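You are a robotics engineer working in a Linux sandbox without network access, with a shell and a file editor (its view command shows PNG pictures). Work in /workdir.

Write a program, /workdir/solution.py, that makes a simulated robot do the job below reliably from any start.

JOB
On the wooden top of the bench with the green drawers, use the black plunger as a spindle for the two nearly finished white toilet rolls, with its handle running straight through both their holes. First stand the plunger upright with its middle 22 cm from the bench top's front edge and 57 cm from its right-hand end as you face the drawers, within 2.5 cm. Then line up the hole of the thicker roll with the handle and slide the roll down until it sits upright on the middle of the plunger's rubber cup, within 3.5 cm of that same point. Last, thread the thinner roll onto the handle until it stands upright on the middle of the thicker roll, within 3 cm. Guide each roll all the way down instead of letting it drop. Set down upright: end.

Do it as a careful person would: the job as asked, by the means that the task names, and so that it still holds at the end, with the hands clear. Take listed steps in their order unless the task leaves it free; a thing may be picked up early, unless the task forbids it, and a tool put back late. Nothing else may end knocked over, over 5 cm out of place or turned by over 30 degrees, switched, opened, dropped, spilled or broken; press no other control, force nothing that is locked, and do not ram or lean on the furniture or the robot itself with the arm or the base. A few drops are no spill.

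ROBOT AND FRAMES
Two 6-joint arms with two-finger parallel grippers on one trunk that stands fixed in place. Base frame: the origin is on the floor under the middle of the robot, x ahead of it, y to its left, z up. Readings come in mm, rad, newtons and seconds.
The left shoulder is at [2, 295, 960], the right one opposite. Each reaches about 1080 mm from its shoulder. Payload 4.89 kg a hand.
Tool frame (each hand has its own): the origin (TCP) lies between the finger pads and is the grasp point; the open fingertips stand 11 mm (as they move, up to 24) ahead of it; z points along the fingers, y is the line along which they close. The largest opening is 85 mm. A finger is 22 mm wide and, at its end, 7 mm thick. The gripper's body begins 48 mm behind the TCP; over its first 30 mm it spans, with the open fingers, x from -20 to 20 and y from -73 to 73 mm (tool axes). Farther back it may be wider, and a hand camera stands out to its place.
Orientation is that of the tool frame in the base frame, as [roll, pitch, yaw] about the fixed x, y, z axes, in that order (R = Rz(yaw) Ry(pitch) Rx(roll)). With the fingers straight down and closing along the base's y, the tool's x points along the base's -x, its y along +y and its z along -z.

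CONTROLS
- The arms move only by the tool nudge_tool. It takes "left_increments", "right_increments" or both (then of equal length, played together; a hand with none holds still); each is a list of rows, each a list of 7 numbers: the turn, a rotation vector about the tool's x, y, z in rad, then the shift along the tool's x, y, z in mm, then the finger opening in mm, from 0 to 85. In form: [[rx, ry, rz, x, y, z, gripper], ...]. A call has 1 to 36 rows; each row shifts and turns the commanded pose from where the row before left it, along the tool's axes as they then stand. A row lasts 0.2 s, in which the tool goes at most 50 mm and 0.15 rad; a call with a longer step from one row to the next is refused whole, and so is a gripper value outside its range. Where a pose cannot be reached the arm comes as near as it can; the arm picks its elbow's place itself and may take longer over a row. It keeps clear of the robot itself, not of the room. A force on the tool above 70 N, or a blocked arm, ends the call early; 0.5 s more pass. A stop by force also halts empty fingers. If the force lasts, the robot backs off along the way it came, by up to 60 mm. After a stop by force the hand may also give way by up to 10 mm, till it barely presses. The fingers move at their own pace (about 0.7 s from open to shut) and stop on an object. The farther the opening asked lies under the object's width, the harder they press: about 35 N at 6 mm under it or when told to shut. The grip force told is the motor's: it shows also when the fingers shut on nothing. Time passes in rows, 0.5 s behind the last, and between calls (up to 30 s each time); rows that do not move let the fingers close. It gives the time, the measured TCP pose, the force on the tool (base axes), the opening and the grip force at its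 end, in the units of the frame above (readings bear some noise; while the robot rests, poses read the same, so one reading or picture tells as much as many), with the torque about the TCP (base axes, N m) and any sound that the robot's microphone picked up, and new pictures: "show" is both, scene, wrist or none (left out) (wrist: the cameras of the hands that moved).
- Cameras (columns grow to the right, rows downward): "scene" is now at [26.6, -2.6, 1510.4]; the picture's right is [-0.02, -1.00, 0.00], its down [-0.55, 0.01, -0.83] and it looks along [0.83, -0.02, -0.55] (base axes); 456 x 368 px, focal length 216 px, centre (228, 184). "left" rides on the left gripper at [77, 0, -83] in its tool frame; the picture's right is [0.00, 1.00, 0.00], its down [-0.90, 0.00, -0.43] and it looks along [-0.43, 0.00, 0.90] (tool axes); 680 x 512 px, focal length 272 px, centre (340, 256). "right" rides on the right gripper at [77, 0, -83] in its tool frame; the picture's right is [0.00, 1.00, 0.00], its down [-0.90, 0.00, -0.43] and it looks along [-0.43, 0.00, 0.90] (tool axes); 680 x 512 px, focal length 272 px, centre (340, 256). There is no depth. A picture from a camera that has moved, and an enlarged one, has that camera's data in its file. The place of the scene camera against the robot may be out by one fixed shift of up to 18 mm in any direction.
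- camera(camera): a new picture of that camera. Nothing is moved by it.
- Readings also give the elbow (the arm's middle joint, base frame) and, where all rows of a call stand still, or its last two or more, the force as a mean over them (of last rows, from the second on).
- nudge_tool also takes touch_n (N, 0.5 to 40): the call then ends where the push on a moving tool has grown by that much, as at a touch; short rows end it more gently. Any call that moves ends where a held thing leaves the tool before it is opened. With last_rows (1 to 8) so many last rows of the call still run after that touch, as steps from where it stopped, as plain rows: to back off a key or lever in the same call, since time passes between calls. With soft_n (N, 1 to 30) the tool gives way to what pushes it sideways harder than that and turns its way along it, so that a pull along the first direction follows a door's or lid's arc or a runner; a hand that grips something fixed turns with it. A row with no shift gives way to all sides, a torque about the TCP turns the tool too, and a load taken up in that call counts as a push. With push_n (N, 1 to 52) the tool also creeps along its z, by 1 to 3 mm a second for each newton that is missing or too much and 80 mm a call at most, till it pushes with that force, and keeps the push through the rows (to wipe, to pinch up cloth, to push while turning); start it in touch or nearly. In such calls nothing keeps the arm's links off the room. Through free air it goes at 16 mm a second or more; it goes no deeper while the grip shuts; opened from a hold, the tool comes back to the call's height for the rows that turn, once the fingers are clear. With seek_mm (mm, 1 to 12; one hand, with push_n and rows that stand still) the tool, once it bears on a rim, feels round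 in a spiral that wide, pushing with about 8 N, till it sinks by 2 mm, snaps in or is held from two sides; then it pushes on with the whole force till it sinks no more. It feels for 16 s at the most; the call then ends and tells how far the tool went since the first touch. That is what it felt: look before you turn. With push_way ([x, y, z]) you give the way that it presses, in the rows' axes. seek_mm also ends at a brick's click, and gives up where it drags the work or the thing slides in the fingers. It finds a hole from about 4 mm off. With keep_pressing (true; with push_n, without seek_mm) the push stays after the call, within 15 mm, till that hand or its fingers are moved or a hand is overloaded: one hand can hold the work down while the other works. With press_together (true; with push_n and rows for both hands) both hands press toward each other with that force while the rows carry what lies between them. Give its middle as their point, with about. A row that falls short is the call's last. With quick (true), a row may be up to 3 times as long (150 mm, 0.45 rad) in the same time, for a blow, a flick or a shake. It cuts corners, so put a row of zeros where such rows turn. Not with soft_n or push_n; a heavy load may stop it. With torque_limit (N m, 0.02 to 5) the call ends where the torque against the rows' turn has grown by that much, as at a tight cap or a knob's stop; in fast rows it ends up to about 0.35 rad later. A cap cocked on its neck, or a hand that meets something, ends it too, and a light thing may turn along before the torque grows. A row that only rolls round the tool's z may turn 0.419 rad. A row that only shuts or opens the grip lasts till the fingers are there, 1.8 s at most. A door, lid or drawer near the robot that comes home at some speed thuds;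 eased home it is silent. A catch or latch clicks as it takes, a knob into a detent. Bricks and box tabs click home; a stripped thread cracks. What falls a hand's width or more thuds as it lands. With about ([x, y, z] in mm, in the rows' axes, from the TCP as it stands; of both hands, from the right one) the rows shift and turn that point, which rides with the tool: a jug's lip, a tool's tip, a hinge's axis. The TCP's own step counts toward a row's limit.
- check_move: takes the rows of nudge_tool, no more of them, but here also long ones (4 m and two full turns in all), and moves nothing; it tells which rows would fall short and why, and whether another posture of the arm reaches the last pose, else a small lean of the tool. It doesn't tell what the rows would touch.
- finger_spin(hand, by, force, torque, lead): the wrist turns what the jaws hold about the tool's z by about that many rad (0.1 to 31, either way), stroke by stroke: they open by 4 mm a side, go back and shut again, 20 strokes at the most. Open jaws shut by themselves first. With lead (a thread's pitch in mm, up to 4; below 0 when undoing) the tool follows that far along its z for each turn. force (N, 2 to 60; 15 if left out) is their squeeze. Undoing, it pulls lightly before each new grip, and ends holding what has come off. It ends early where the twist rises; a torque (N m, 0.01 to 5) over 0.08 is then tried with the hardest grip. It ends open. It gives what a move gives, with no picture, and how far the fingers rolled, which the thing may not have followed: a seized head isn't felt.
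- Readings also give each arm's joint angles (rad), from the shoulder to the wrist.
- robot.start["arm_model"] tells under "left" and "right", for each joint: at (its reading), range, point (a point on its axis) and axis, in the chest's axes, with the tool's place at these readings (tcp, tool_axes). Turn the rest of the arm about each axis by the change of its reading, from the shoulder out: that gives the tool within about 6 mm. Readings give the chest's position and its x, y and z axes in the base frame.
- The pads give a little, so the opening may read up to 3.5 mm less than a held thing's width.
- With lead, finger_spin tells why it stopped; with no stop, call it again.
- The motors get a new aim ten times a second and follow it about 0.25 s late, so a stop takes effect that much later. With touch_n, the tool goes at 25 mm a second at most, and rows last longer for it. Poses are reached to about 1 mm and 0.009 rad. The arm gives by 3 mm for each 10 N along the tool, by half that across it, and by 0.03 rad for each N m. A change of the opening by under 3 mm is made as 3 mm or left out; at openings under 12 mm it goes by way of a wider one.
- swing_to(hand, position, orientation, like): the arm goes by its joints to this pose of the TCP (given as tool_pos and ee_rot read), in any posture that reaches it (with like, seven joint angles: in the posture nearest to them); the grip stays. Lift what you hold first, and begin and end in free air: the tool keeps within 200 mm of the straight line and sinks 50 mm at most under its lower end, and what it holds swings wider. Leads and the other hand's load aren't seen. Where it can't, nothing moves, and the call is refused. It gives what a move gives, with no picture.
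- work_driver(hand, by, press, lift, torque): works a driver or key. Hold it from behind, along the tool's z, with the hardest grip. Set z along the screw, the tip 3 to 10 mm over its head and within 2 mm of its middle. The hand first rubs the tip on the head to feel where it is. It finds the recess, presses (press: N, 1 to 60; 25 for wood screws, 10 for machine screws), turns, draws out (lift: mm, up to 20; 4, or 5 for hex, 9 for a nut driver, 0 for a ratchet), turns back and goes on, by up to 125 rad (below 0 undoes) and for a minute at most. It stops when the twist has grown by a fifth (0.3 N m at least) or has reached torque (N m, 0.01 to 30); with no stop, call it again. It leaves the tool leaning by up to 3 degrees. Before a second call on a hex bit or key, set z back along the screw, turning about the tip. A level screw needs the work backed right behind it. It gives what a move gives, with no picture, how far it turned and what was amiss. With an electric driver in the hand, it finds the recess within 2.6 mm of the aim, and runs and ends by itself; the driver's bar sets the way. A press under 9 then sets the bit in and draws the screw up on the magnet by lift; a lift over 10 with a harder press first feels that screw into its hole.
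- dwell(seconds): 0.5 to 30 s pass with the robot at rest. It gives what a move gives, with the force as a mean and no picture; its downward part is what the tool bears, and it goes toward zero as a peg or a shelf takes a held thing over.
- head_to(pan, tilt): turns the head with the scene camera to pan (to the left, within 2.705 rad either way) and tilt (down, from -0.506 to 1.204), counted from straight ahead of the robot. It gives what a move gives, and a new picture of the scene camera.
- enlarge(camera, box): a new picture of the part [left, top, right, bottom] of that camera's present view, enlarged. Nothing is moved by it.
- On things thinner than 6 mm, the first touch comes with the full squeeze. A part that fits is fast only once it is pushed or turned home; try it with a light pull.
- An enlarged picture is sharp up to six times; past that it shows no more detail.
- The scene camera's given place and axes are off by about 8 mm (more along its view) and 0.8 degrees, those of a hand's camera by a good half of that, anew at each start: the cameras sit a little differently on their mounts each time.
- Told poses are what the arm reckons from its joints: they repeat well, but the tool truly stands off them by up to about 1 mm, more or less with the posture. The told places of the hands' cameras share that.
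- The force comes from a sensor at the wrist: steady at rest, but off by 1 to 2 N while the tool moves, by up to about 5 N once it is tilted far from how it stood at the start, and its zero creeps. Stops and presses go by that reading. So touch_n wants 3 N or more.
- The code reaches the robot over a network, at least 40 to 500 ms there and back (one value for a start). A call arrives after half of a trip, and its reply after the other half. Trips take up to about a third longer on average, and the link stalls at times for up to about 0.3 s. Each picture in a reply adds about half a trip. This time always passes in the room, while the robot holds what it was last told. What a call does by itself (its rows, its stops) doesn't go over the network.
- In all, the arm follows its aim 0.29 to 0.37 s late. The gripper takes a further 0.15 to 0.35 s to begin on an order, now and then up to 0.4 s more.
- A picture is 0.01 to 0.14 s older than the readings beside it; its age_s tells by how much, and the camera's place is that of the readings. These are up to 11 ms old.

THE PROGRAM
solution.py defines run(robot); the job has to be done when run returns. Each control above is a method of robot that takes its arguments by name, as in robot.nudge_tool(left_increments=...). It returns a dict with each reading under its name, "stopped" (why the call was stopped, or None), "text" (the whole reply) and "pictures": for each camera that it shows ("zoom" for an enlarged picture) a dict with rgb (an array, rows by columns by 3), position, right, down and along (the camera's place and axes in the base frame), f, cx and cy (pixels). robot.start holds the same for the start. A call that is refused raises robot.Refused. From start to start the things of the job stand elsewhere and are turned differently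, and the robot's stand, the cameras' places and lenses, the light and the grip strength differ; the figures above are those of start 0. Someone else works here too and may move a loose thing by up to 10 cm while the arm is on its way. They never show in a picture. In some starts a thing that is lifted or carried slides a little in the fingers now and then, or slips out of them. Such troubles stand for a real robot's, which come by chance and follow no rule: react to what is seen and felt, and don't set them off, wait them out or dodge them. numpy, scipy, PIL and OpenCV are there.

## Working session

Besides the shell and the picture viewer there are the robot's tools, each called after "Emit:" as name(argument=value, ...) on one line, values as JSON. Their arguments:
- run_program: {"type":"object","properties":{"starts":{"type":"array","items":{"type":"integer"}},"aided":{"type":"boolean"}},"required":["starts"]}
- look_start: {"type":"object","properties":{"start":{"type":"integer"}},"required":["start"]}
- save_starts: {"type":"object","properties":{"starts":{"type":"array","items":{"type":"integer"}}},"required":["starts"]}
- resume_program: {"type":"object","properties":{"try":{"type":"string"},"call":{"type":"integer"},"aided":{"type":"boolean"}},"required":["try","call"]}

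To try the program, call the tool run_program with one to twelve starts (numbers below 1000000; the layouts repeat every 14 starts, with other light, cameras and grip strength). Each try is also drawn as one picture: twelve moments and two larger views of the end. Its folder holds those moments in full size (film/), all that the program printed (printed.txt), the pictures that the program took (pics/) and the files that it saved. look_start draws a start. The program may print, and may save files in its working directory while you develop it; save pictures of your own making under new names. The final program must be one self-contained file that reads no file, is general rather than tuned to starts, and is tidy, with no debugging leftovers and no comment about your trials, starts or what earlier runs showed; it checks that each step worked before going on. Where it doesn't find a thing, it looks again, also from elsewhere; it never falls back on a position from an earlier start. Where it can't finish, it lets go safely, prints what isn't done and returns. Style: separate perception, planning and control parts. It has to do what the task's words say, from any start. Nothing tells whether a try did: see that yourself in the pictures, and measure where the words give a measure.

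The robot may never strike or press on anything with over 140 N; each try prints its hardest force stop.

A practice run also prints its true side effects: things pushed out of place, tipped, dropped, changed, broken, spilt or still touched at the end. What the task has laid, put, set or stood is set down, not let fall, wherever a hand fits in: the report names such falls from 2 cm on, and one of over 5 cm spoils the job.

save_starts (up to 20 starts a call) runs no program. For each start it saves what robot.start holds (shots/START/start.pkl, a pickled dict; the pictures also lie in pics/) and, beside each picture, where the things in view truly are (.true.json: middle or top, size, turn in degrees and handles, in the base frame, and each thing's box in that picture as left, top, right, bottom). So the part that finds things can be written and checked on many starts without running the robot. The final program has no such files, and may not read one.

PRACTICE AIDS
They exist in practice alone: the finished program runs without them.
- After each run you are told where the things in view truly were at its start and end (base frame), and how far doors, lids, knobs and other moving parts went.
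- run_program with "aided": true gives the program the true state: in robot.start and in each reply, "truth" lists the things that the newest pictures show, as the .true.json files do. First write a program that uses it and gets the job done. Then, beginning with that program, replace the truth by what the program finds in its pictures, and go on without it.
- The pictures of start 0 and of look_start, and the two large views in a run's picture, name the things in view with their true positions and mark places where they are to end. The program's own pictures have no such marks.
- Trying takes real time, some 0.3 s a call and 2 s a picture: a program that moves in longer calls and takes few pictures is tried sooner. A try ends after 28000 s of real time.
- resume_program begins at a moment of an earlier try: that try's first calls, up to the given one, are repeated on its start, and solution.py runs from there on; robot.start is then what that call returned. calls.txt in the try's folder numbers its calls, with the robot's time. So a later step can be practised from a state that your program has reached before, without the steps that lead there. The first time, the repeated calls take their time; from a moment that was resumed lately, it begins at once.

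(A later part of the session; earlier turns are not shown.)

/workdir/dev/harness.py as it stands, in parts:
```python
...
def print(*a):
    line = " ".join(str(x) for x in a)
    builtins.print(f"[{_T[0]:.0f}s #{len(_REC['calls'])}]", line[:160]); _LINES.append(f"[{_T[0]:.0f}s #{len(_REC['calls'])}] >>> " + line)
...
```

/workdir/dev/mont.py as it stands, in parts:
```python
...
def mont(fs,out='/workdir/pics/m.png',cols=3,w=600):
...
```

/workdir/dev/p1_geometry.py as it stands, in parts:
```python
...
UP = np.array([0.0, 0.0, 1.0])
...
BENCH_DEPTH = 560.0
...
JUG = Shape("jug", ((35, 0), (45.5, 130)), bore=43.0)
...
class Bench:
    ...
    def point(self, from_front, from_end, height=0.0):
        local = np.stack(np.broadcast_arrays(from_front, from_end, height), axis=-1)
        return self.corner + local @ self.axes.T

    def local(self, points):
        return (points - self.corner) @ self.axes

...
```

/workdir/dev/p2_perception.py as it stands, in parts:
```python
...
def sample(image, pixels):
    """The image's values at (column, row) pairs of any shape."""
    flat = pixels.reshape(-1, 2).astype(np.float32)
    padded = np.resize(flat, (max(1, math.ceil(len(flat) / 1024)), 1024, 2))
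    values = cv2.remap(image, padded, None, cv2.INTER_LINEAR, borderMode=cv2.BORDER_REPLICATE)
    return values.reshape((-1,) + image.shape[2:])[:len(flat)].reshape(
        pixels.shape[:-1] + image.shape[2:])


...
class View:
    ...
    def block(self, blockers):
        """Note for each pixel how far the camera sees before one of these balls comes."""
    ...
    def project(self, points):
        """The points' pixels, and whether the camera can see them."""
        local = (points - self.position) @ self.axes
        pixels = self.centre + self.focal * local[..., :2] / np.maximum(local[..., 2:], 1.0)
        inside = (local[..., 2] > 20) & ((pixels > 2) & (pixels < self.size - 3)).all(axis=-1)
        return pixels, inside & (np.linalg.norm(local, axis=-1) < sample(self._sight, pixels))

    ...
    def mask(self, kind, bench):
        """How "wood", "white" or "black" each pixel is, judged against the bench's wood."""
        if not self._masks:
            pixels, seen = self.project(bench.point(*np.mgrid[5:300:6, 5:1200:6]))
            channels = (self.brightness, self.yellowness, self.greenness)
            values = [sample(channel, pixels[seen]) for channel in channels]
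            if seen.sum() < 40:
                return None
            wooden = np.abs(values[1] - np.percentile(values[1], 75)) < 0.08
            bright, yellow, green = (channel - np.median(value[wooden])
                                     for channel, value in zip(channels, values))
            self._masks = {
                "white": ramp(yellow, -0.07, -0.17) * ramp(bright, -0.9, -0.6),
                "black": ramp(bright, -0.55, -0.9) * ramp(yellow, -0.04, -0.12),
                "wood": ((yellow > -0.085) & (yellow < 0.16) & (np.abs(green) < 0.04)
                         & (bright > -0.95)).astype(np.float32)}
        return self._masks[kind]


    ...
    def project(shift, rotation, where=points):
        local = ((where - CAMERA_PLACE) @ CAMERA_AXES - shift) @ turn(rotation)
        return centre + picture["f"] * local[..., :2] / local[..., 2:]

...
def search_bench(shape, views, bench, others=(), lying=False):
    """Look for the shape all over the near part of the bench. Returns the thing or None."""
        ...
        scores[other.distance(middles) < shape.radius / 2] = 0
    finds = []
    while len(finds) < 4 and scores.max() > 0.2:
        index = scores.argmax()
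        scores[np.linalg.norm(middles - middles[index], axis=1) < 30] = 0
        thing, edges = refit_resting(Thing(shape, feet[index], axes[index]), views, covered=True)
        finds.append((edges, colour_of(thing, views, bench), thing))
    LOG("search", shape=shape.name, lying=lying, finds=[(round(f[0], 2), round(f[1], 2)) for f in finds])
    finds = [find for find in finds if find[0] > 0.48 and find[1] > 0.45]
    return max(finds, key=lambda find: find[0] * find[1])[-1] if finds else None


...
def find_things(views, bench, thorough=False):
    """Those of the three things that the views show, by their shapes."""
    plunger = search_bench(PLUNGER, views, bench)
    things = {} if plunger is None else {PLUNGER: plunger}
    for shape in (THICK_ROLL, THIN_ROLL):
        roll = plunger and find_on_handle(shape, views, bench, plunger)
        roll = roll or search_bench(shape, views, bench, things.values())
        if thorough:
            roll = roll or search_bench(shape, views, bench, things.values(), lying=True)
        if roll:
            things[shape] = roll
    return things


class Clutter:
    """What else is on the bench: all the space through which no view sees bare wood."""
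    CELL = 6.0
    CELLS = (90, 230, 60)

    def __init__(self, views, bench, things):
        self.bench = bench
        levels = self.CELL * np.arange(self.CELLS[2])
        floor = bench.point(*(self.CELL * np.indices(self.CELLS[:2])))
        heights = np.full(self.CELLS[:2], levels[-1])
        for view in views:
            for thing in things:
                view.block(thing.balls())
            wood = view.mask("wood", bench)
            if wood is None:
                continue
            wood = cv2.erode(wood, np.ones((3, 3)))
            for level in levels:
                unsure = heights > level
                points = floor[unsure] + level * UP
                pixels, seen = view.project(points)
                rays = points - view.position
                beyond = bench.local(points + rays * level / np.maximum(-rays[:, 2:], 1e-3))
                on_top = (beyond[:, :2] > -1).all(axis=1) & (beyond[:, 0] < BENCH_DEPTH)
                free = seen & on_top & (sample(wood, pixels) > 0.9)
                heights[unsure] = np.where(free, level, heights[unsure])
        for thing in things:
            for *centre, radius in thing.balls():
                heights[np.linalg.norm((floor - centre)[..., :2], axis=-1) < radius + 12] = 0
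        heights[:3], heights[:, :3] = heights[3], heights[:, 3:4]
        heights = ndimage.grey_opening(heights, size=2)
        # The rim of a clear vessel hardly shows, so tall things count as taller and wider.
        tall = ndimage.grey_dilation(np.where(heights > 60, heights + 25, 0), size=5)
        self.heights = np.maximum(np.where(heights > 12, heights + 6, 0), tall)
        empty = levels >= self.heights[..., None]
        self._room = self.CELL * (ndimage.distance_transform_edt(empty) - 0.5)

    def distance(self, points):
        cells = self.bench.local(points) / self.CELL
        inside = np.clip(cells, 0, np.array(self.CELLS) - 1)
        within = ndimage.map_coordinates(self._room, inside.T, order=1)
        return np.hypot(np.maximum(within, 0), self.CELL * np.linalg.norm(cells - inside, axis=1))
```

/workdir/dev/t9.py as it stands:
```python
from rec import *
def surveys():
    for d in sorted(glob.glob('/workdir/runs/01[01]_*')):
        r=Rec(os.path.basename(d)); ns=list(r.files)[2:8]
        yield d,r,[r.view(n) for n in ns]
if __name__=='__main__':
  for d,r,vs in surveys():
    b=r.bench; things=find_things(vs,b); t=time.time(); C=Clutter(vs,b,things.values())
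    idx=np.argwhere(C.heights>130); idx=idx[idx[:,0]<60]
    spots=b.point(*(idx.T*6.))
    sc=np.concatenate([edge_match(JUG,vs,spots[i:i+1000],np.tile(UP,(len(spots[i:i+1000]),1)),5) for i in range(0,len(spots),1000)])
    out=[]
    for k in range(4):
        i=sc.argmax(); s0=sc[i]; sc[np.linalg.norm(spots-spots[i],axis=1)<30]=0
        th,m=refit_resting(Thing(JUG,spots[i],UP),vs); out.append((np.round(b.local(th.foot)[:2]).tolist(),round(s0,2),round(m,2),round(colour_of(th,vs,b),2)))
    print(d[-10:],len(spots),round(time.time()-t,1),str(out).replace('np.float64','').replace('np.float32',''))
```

```bash
cd /workdir/dev; python3 - <<'E'
s=open('p2_perception.py').read()
s=s.replace('''    finds = [find for find in finds if find[0] > 0.48 and find[1] > 0.45]
''','''    least_edges, least_colour = (0.22, 0.65) if shape is JUG else (0.48, 0.45)
    finds = [find for find in finds if find[0] > least_edges and find[1] > least_colour]
''')
s=s.replace('''    """Those of the three things that the views show, by their shapes."""''','''    """The plunger, the rolls and the jug by their shapes, as far as the views show them."""''')
s=s.replace('''        if roll:
            things[shape] = roll
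    return things
''','''        if roll:
            things[shape] = roll
    jug = search_bench(JUG, views, bench, things.values())
    return things if jug is None else {**things, JUG: jug}
''')
open('p2_perception.py','w').write(s)
E
cat > t2.py <<'E'
from t9 import *
ims=[]
for d,r,vs in surveys():
    b=r.bench; things=find_things(vs,b); C=Clutter(vs,b,things.values())
    print(d[-10:],JUG in things and b.local(things[JUG].foot),[x[1]['finds'] for x in DEBUG if x[0]=='search' and x[1]['shape']=='jug'][-1])
    im=cv2.applyColorMap(np.clip(C.heights*1.0,0,255).astype(np.uint8),cv2.COLORMAP_TURBO)[...,::-1]
    im=cv2.resize(im,None,fx=4,fy=4,interpolation=cv2.INTER_NEAREST)
    for th in things.values():
        l=b.local(th.foot)/6*4+2; cv2.circle(im,(int(l[1]),int(l[0])),int(max(p[0] for p in th.shape.profile)/6*4),(255,255,255),1)
    cv2.circle(im,(int(570/6*4),int(220/6*4)),45,(0,255,0),1)
    ims.append(im[::-1,::-1])
ims=ims[1:7]
from PIL import Image
Image.fromarray(np.vstack([np.hstack(ims[i:i+2]) for i in range(0,6,2)])).save('/workdir/pics/m.png')
E
python3 t2.py | sed 's/np.float64//g;s/np.float32//g'
```

```text
010_start0 [183.3 189.4   0. ] [((0.37), (0.83)), ((0.25), (0.46)), ((0.25), (0.36)), ((0.23), (0.26))]
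011_start1 [181.7 188.6   0. ] [((0.37), (0.89)), ((0.27), (0.45)), ((0.32), (0.4)), ((0.34), (0.35))]
011_start2 [183.29 190.81   0.  ] [((0.42), (0.84)), ((0.29), (0.44)), ((0.29), (0.39)), ((0.34), (0.32))]
011_start3 [184.69 190.78   0.  ] [((0.36), (0.88)), ((0.31), (0.37)), ((0.3), (0.32)), ((0.27), (0.45))]
011_start4 [186.7 191.3   0. ] [((0.38), (0.82)), ((0.25), (0.39)), ((0.29), (0.34)), ((0.24), (0.35))]
011_start5 [181.7 189.7   0. ] [((0.36), (0.87)), ((0.35), (0.42)), ((0.26), (0.42)), ((0.26), (0.29))]
011_start8 [187.5 192.7   0. ] [((0.37), (0.84)), ((0.28), (0.32)), ((0.25), (0.36)), ((0.25), (0.37))]
```

View /workdir/pics/m.png

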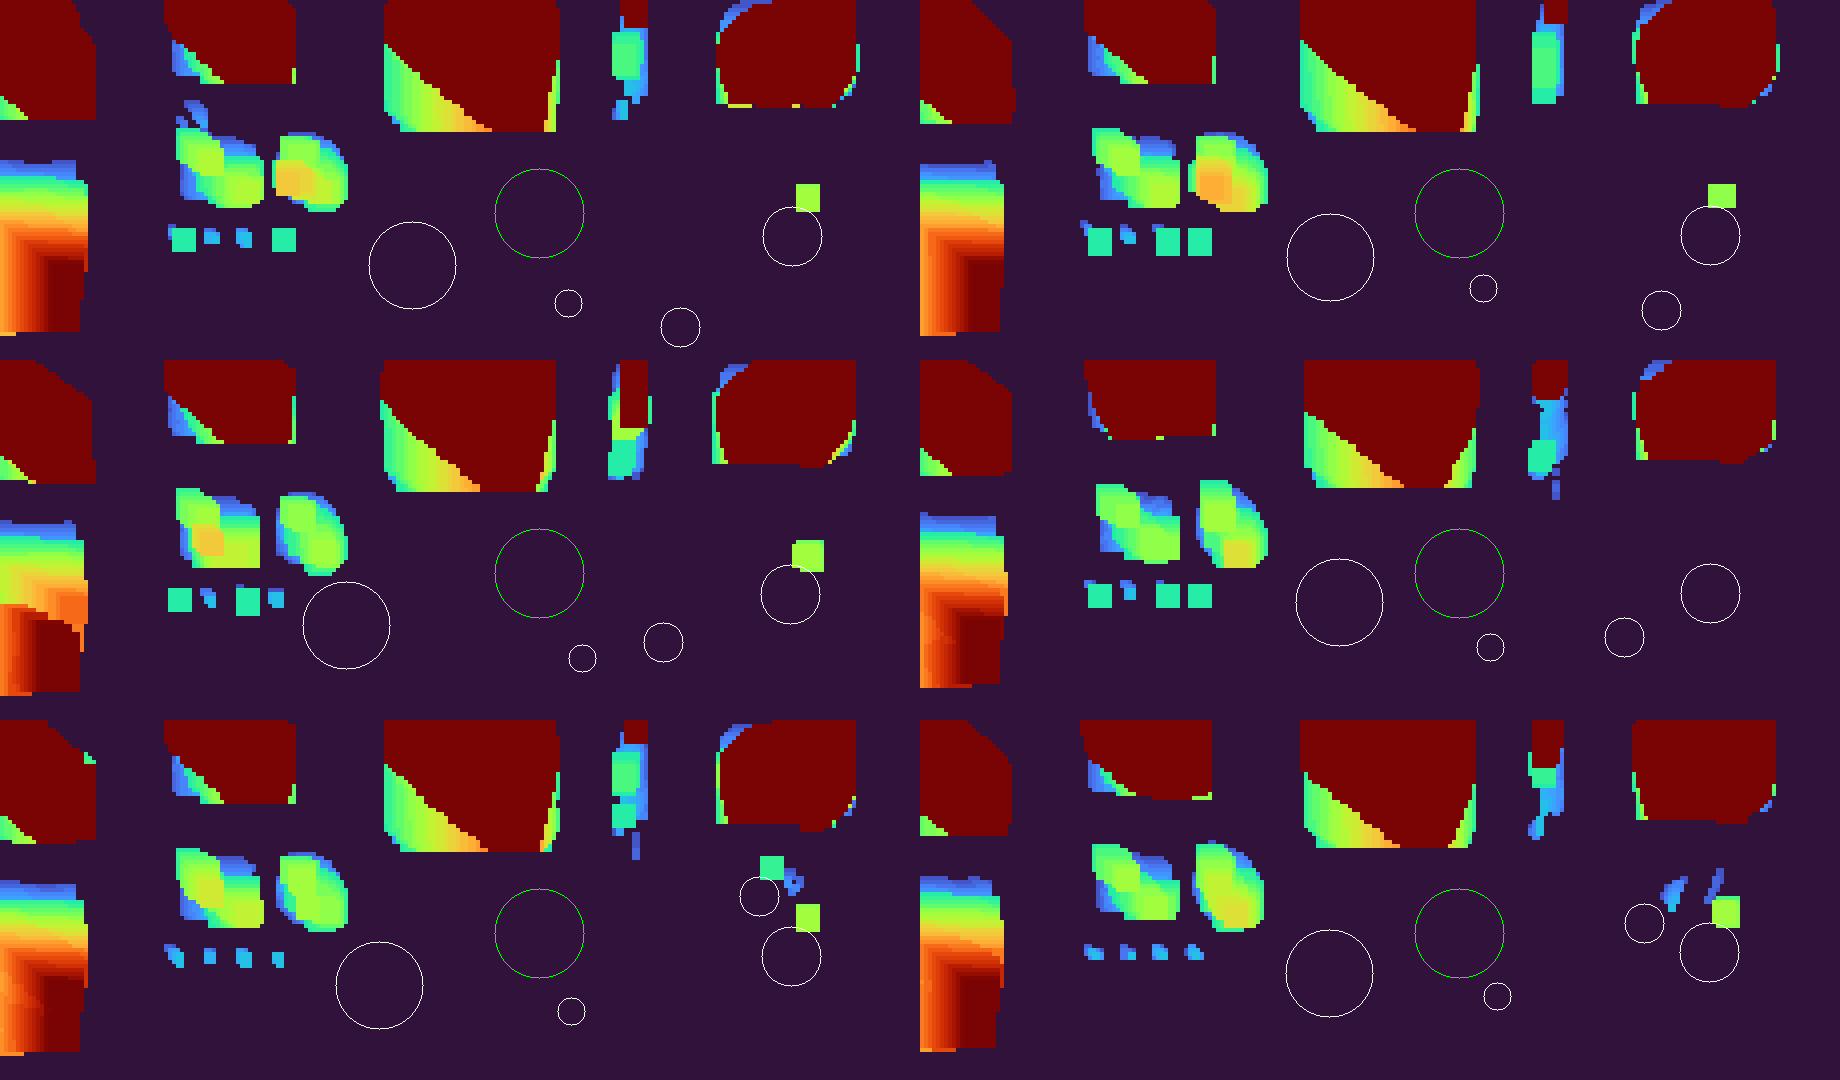

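```bash
cd /workdir/dev; cat > t12.py <<'E'
from t9 import *
ims=[]
for d,r,vs in surveys():
    b=r.bench; v=vs[4] if vs[4].position[0]>b.corner[0]+30 else vs[0]
    pixels, seen = v.project(b.point(*np.mgrid[5:300:6, 5:1200:6]))
    ch=(v.brightness,v.yellowness,v.greenness); vals=[sample(c,pixels[seen]) for c in ch]
    w=np.abs(vals[1]-np.percentile(vals[1],75))<0.08
    rel=[c-np.median(x[w]) for c,x in zip(ch,vals)]
    px,_=v.project(b.point(*np.mgrid[250:320:3,426:435:2],35))
    pw,_=v.project(b.point(*np.mgrid[20:300:3,580:640:3],0))
    print(d[-10:],'barrel',[np.percentile(sample(c,px),[10,50,90]).round(3) for c in rel],'wood',[np.percentile(sample(c,pw),[1,99]).round(3) for c in rel])
    c=v.project(b.point(270,380)[None])[0][0].astype(int); sl=np.s_[max(c[1]-110,0):c[1]+110,c[0]-140:c[0]+140]
    if len(ims)<12: ims+= [v.rgb[sl]]+[np.repeat(np.clip(128+k*x[sl],0,255).astype(np.uint8)[...,None],3,2) for k,x in ((900,rel[1]),(2500,rel[2]))]
mont.mont(ims,cols=6,w=310)
E
python3 t12.py
```

```text
010_start0 barrel [array([-0.45, -0.41, -0.36]), array([0.12, 0.13, 0.14]), array([-0.04, -0.03, -0.02])] wood [array([-1.55,  0.2 ]), array([-0.1,  0.5]), array([-0.04,  0.02])]
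011_start1 barrel [array([-0.36, -0.32, -0.29]), array([0.12, 0.14, 0.15]), array([-0.04, -0.03, -0.02])] wood [array([-0.83,  0.22]), array([-0.09,  0.36]), array([-0.04,  0.02])]
011_start2 barrel [array([-0.45, -0.4 , -0.35]), array([0.11, 0.13, 0.16]), array([-0.04, -0.03, -0.03])] wood [array([-1.85,  0.21]), array([-0.08,  0.63]), array([-0.05,  0.02])]
011_start3 barrel [array([-0.45, -0.41, -0.32]), array([0.12, 0.14, 0.16]), array([-0.04, -0.03, -0.03])] wood [array([-0.23,  0.2 ]), array([-0.06,  0.05]), array([-0.01,  0.01])]
011_start4 barrel [array([-0.38, -0.34, -0.28]), array([0.14, 0.15, 0.16]), array([-0.04, -0.03, -0.02])] wood [array([-1.09,  0.19]), array([-0.21,  0.08]), array([-0.04,  0.02])]
011_start5 barrel [array([-0.39, -0.35, -0.31]), array([0.13, 0.14, 0.16]), array([-0.04, -0.03, -0.02])] wood [array([-0.35,  0.19]), array([-0.06,  0.08]), array([-0.01,  0.01])]
011_start8 barrel [array([-0.42, -0.38, -0.32]), array([0.15, 0.16, 0.17]), array([-0.03, -0.03, -0.03])] wood [array([-0.63,  0.17]), array([-0.06,  0.08]), array([-0.01,  0.01])]
```

View /workdir/pics/m.png

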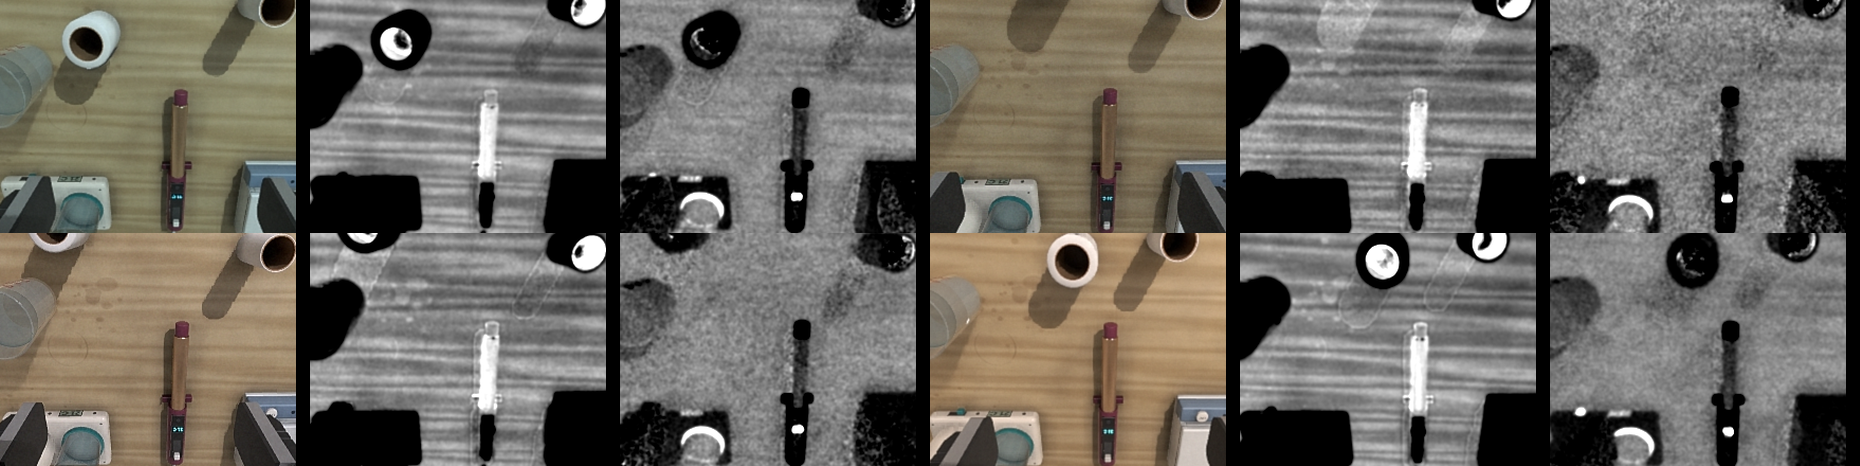

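```bash
cd /workdir/dev; python3 - <<'E'
s=open('p2_perception.py').read()
s=s.replace('''                "wood": ((yellow > -0.085) & (yellow < 0.16) & (np.abs(green) < 0.04)
                         & (bright > -0.95)).astype(np.float32)}''','''                "wood": ((yellow > -0.085) & (yellow - 3 * green < 0.14) & (np.abs(green) < 0.04)
                         & (bright > -0.95)).astype(np.float32)}''')
a=s.index('class Clutter:'); b=s.index('    def distance(self, points):',a)
s=s[:a]+'''class Clutter:
    """What else is on the bench: all the space through which no view sees bare wood."""
    CELL = 6.0
    CELLS = (90, 230, 60)
    OVERHANG_CELLS = 8

    def __init__(self, views, bench, things):
        self.bench = bench
        levels = self.CELL * np.arange(self.CELLS[2])
        floor = bench.point(*(self.CELL * np.indices(self.CELLS[:2])))
        solid, shown = np.ones(self.CELLS, bool), np.zeros(self.CELLS[:2], bool)
        for view in views:
            for thing in things:
                view.block(thing.balls() + (0, 0, 0, 3))
            shown |= view.project(floor)[1]
            self._carve(solid, view, floor)
        # A column is filled from the bench up, also under what stands a little off the bench.
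        low = solid[..., self.OVERHANG_CELLS::-1]
        low[...] = np.logical_or.accumulate(low, axis=2)
        heights = self.CELL * np.logical_and.accumulate(solid, axis=2).sum(axis=2)
        for thing in things:
            balls = thing.balls()
            beside = cdist(floor[..., :2].reshape(-1, 2), balls[:, :2]) - balls[:, 3]
            heights[beside.min(axis=1).reshape(heights.shape) < np.where(shown, 12, 60)] = 0
        heights[:3], heights[:, :3] = heights[3], heights[:, 3:4]
        heights = ndimage.grey_opening(heights, size=2)
        # The rim of a clear vessel hardly shows, so tall things count as taller and wider.
        tall = ndimage.grey_dilation(np.where(heights > 78, heights + 25, 0), size=5)
        self.heights = np.maximum(np.where(heights > 12, heights + 6, 0), tall)
        empty = levels >= self.heights[..., None]
        self._room = self.CELL * (ndimage.distance_transform_edt(empty) - 0.5)

    def _carve(self, solid, view, floor):
        wood = view.mask("wood", self.bench)
        if wood is None:
            return
        wood = cv2.erode(wood, np.ones((3, 3)))
        for index, layer in enumerate(np.moveaxis(solid, 2, 0)):
            points = floor[layer] + index * self.CELL * UP
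            pixels, seen = view.project(points)
            rays = points - view.position
            reach = index * self.CELL / np.maximum(-rays[:, 2:], 1e-3)
            beyond = self.bench.local(points + reach * rays)
            on_top = (beyond[:, :2] > -1).all(axis=1) & (beyond[:, 0] < BENCH_DEPTH)
            layer[layer.copy()] = ~(seen & on_top & (sample(wood, pixels) > 0.9))

'''+s[b:]
open('p2_perception.py','w').write(s)
E
time python3 t2.py >/dev/null
```

```text
real	0m33.159s
user	0m32.807s
sys	0m0.414s
```

View /workdir/pics/m.png

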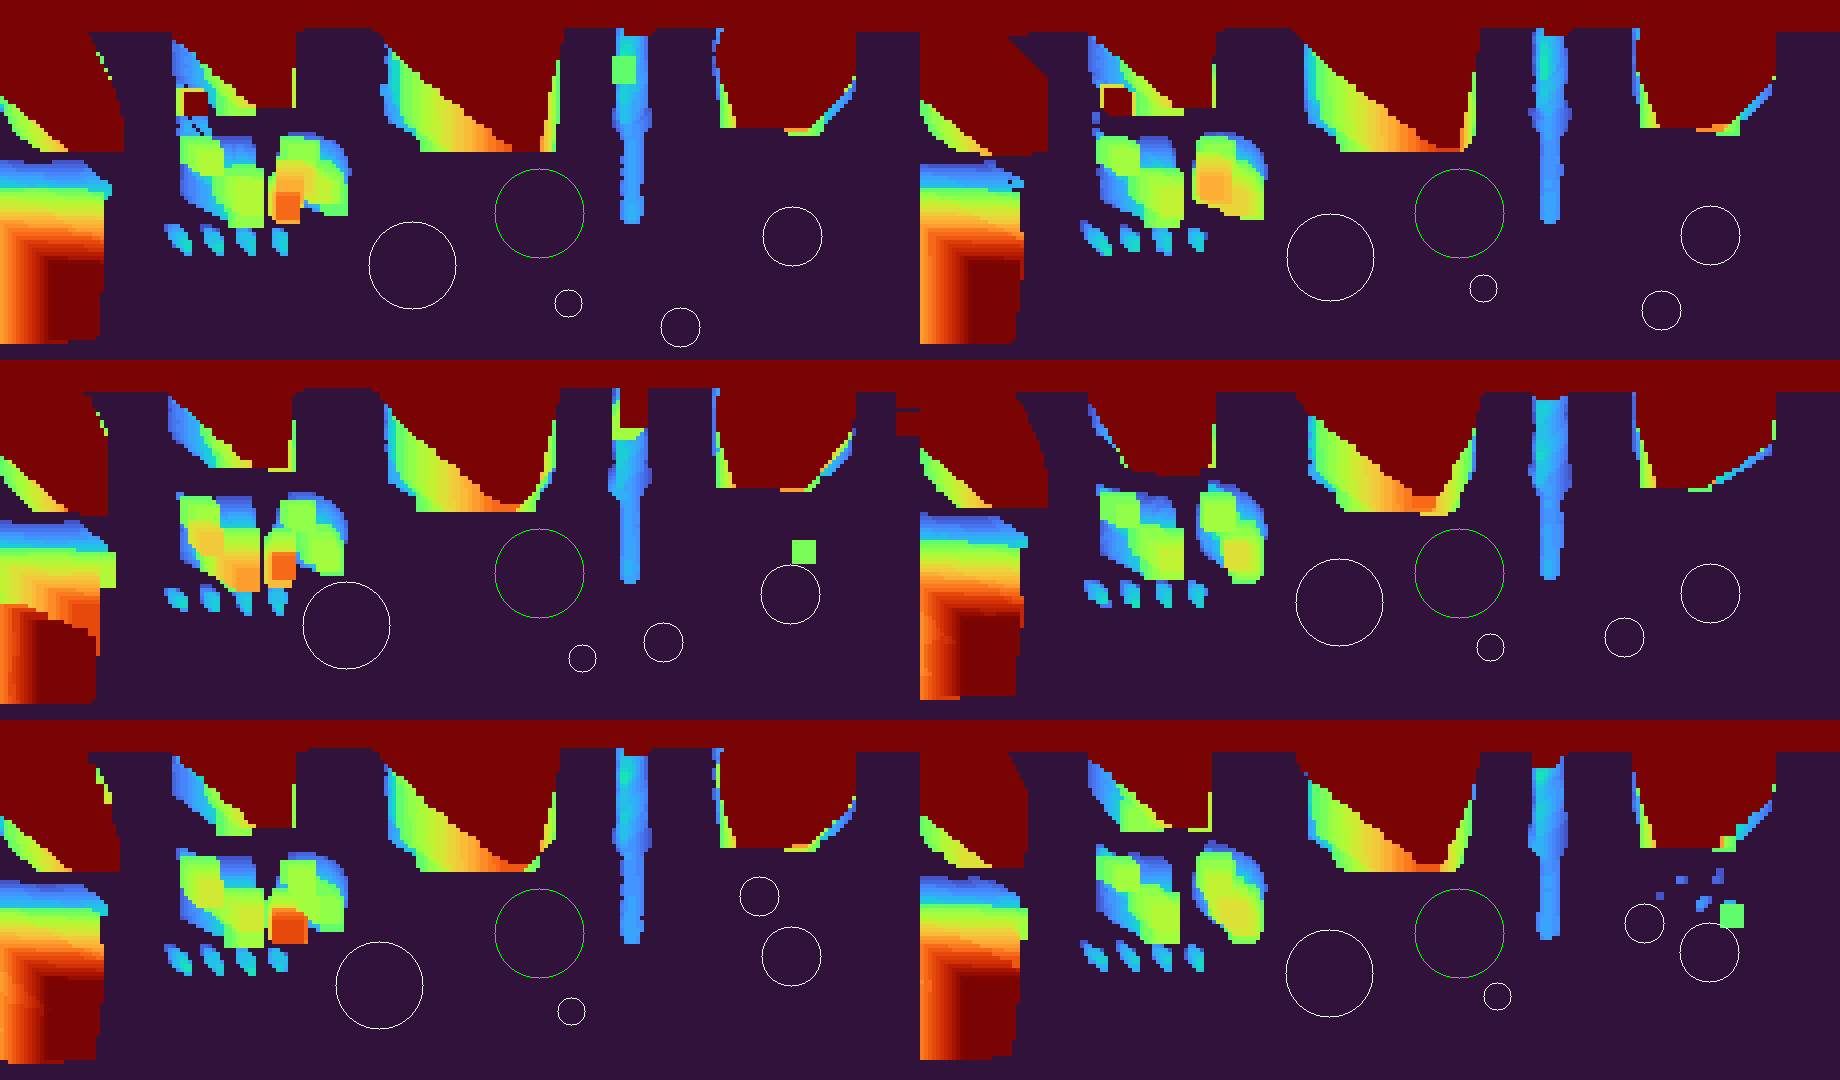

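```bash
cd /workdir/dev; python3 - <<'E'
s=open('p2_perception.py').read()
a=s.index('        # A column is filled from the bench up'); b=s.index('        heights[:3], heights[:, :3]',a)
s=s[:a]+'''        standing = np.logical_and.accumulate(solid, axis=2).sum(axis=2)
        low = solid[..., :self.LOW_CELLS + 1]
        propped_up = np.logical_or.accumulate(low[..., ::-1], axis=2).sum(axis=2) * ~low[..., -1]
        heights = self.CELL * np.maximum(standing, propped_up)
        for thing in things:
            balls = thing.balls()
            beside = cdist(floor[..., :2].reshape(-1, 2), balls[:, :2]) - balls[:, 3]
            beside = beside.min(axis=1).reshape(heights.shape)
            heights[beside < np.where(shown, 12, 60)] = 0
            heights = np.where(beside < 60, ndimage.grey_opening(heights, size=3), heights)
'''+s[b:]
s=s.replace("    OVERHANG_CELLS = 8\n","    LOW_CELLS = 11\n").replace("thing.balls() + (0, 0, 0, 3)","thing.balls() + (0, 0, 0, 5)")
open('p2_perception.py','w').write(s)
E
time python3 t2.py >/dev/null
```

```text
real	0m33.343s
user	0m32.842s
sys	0m0.282s
```

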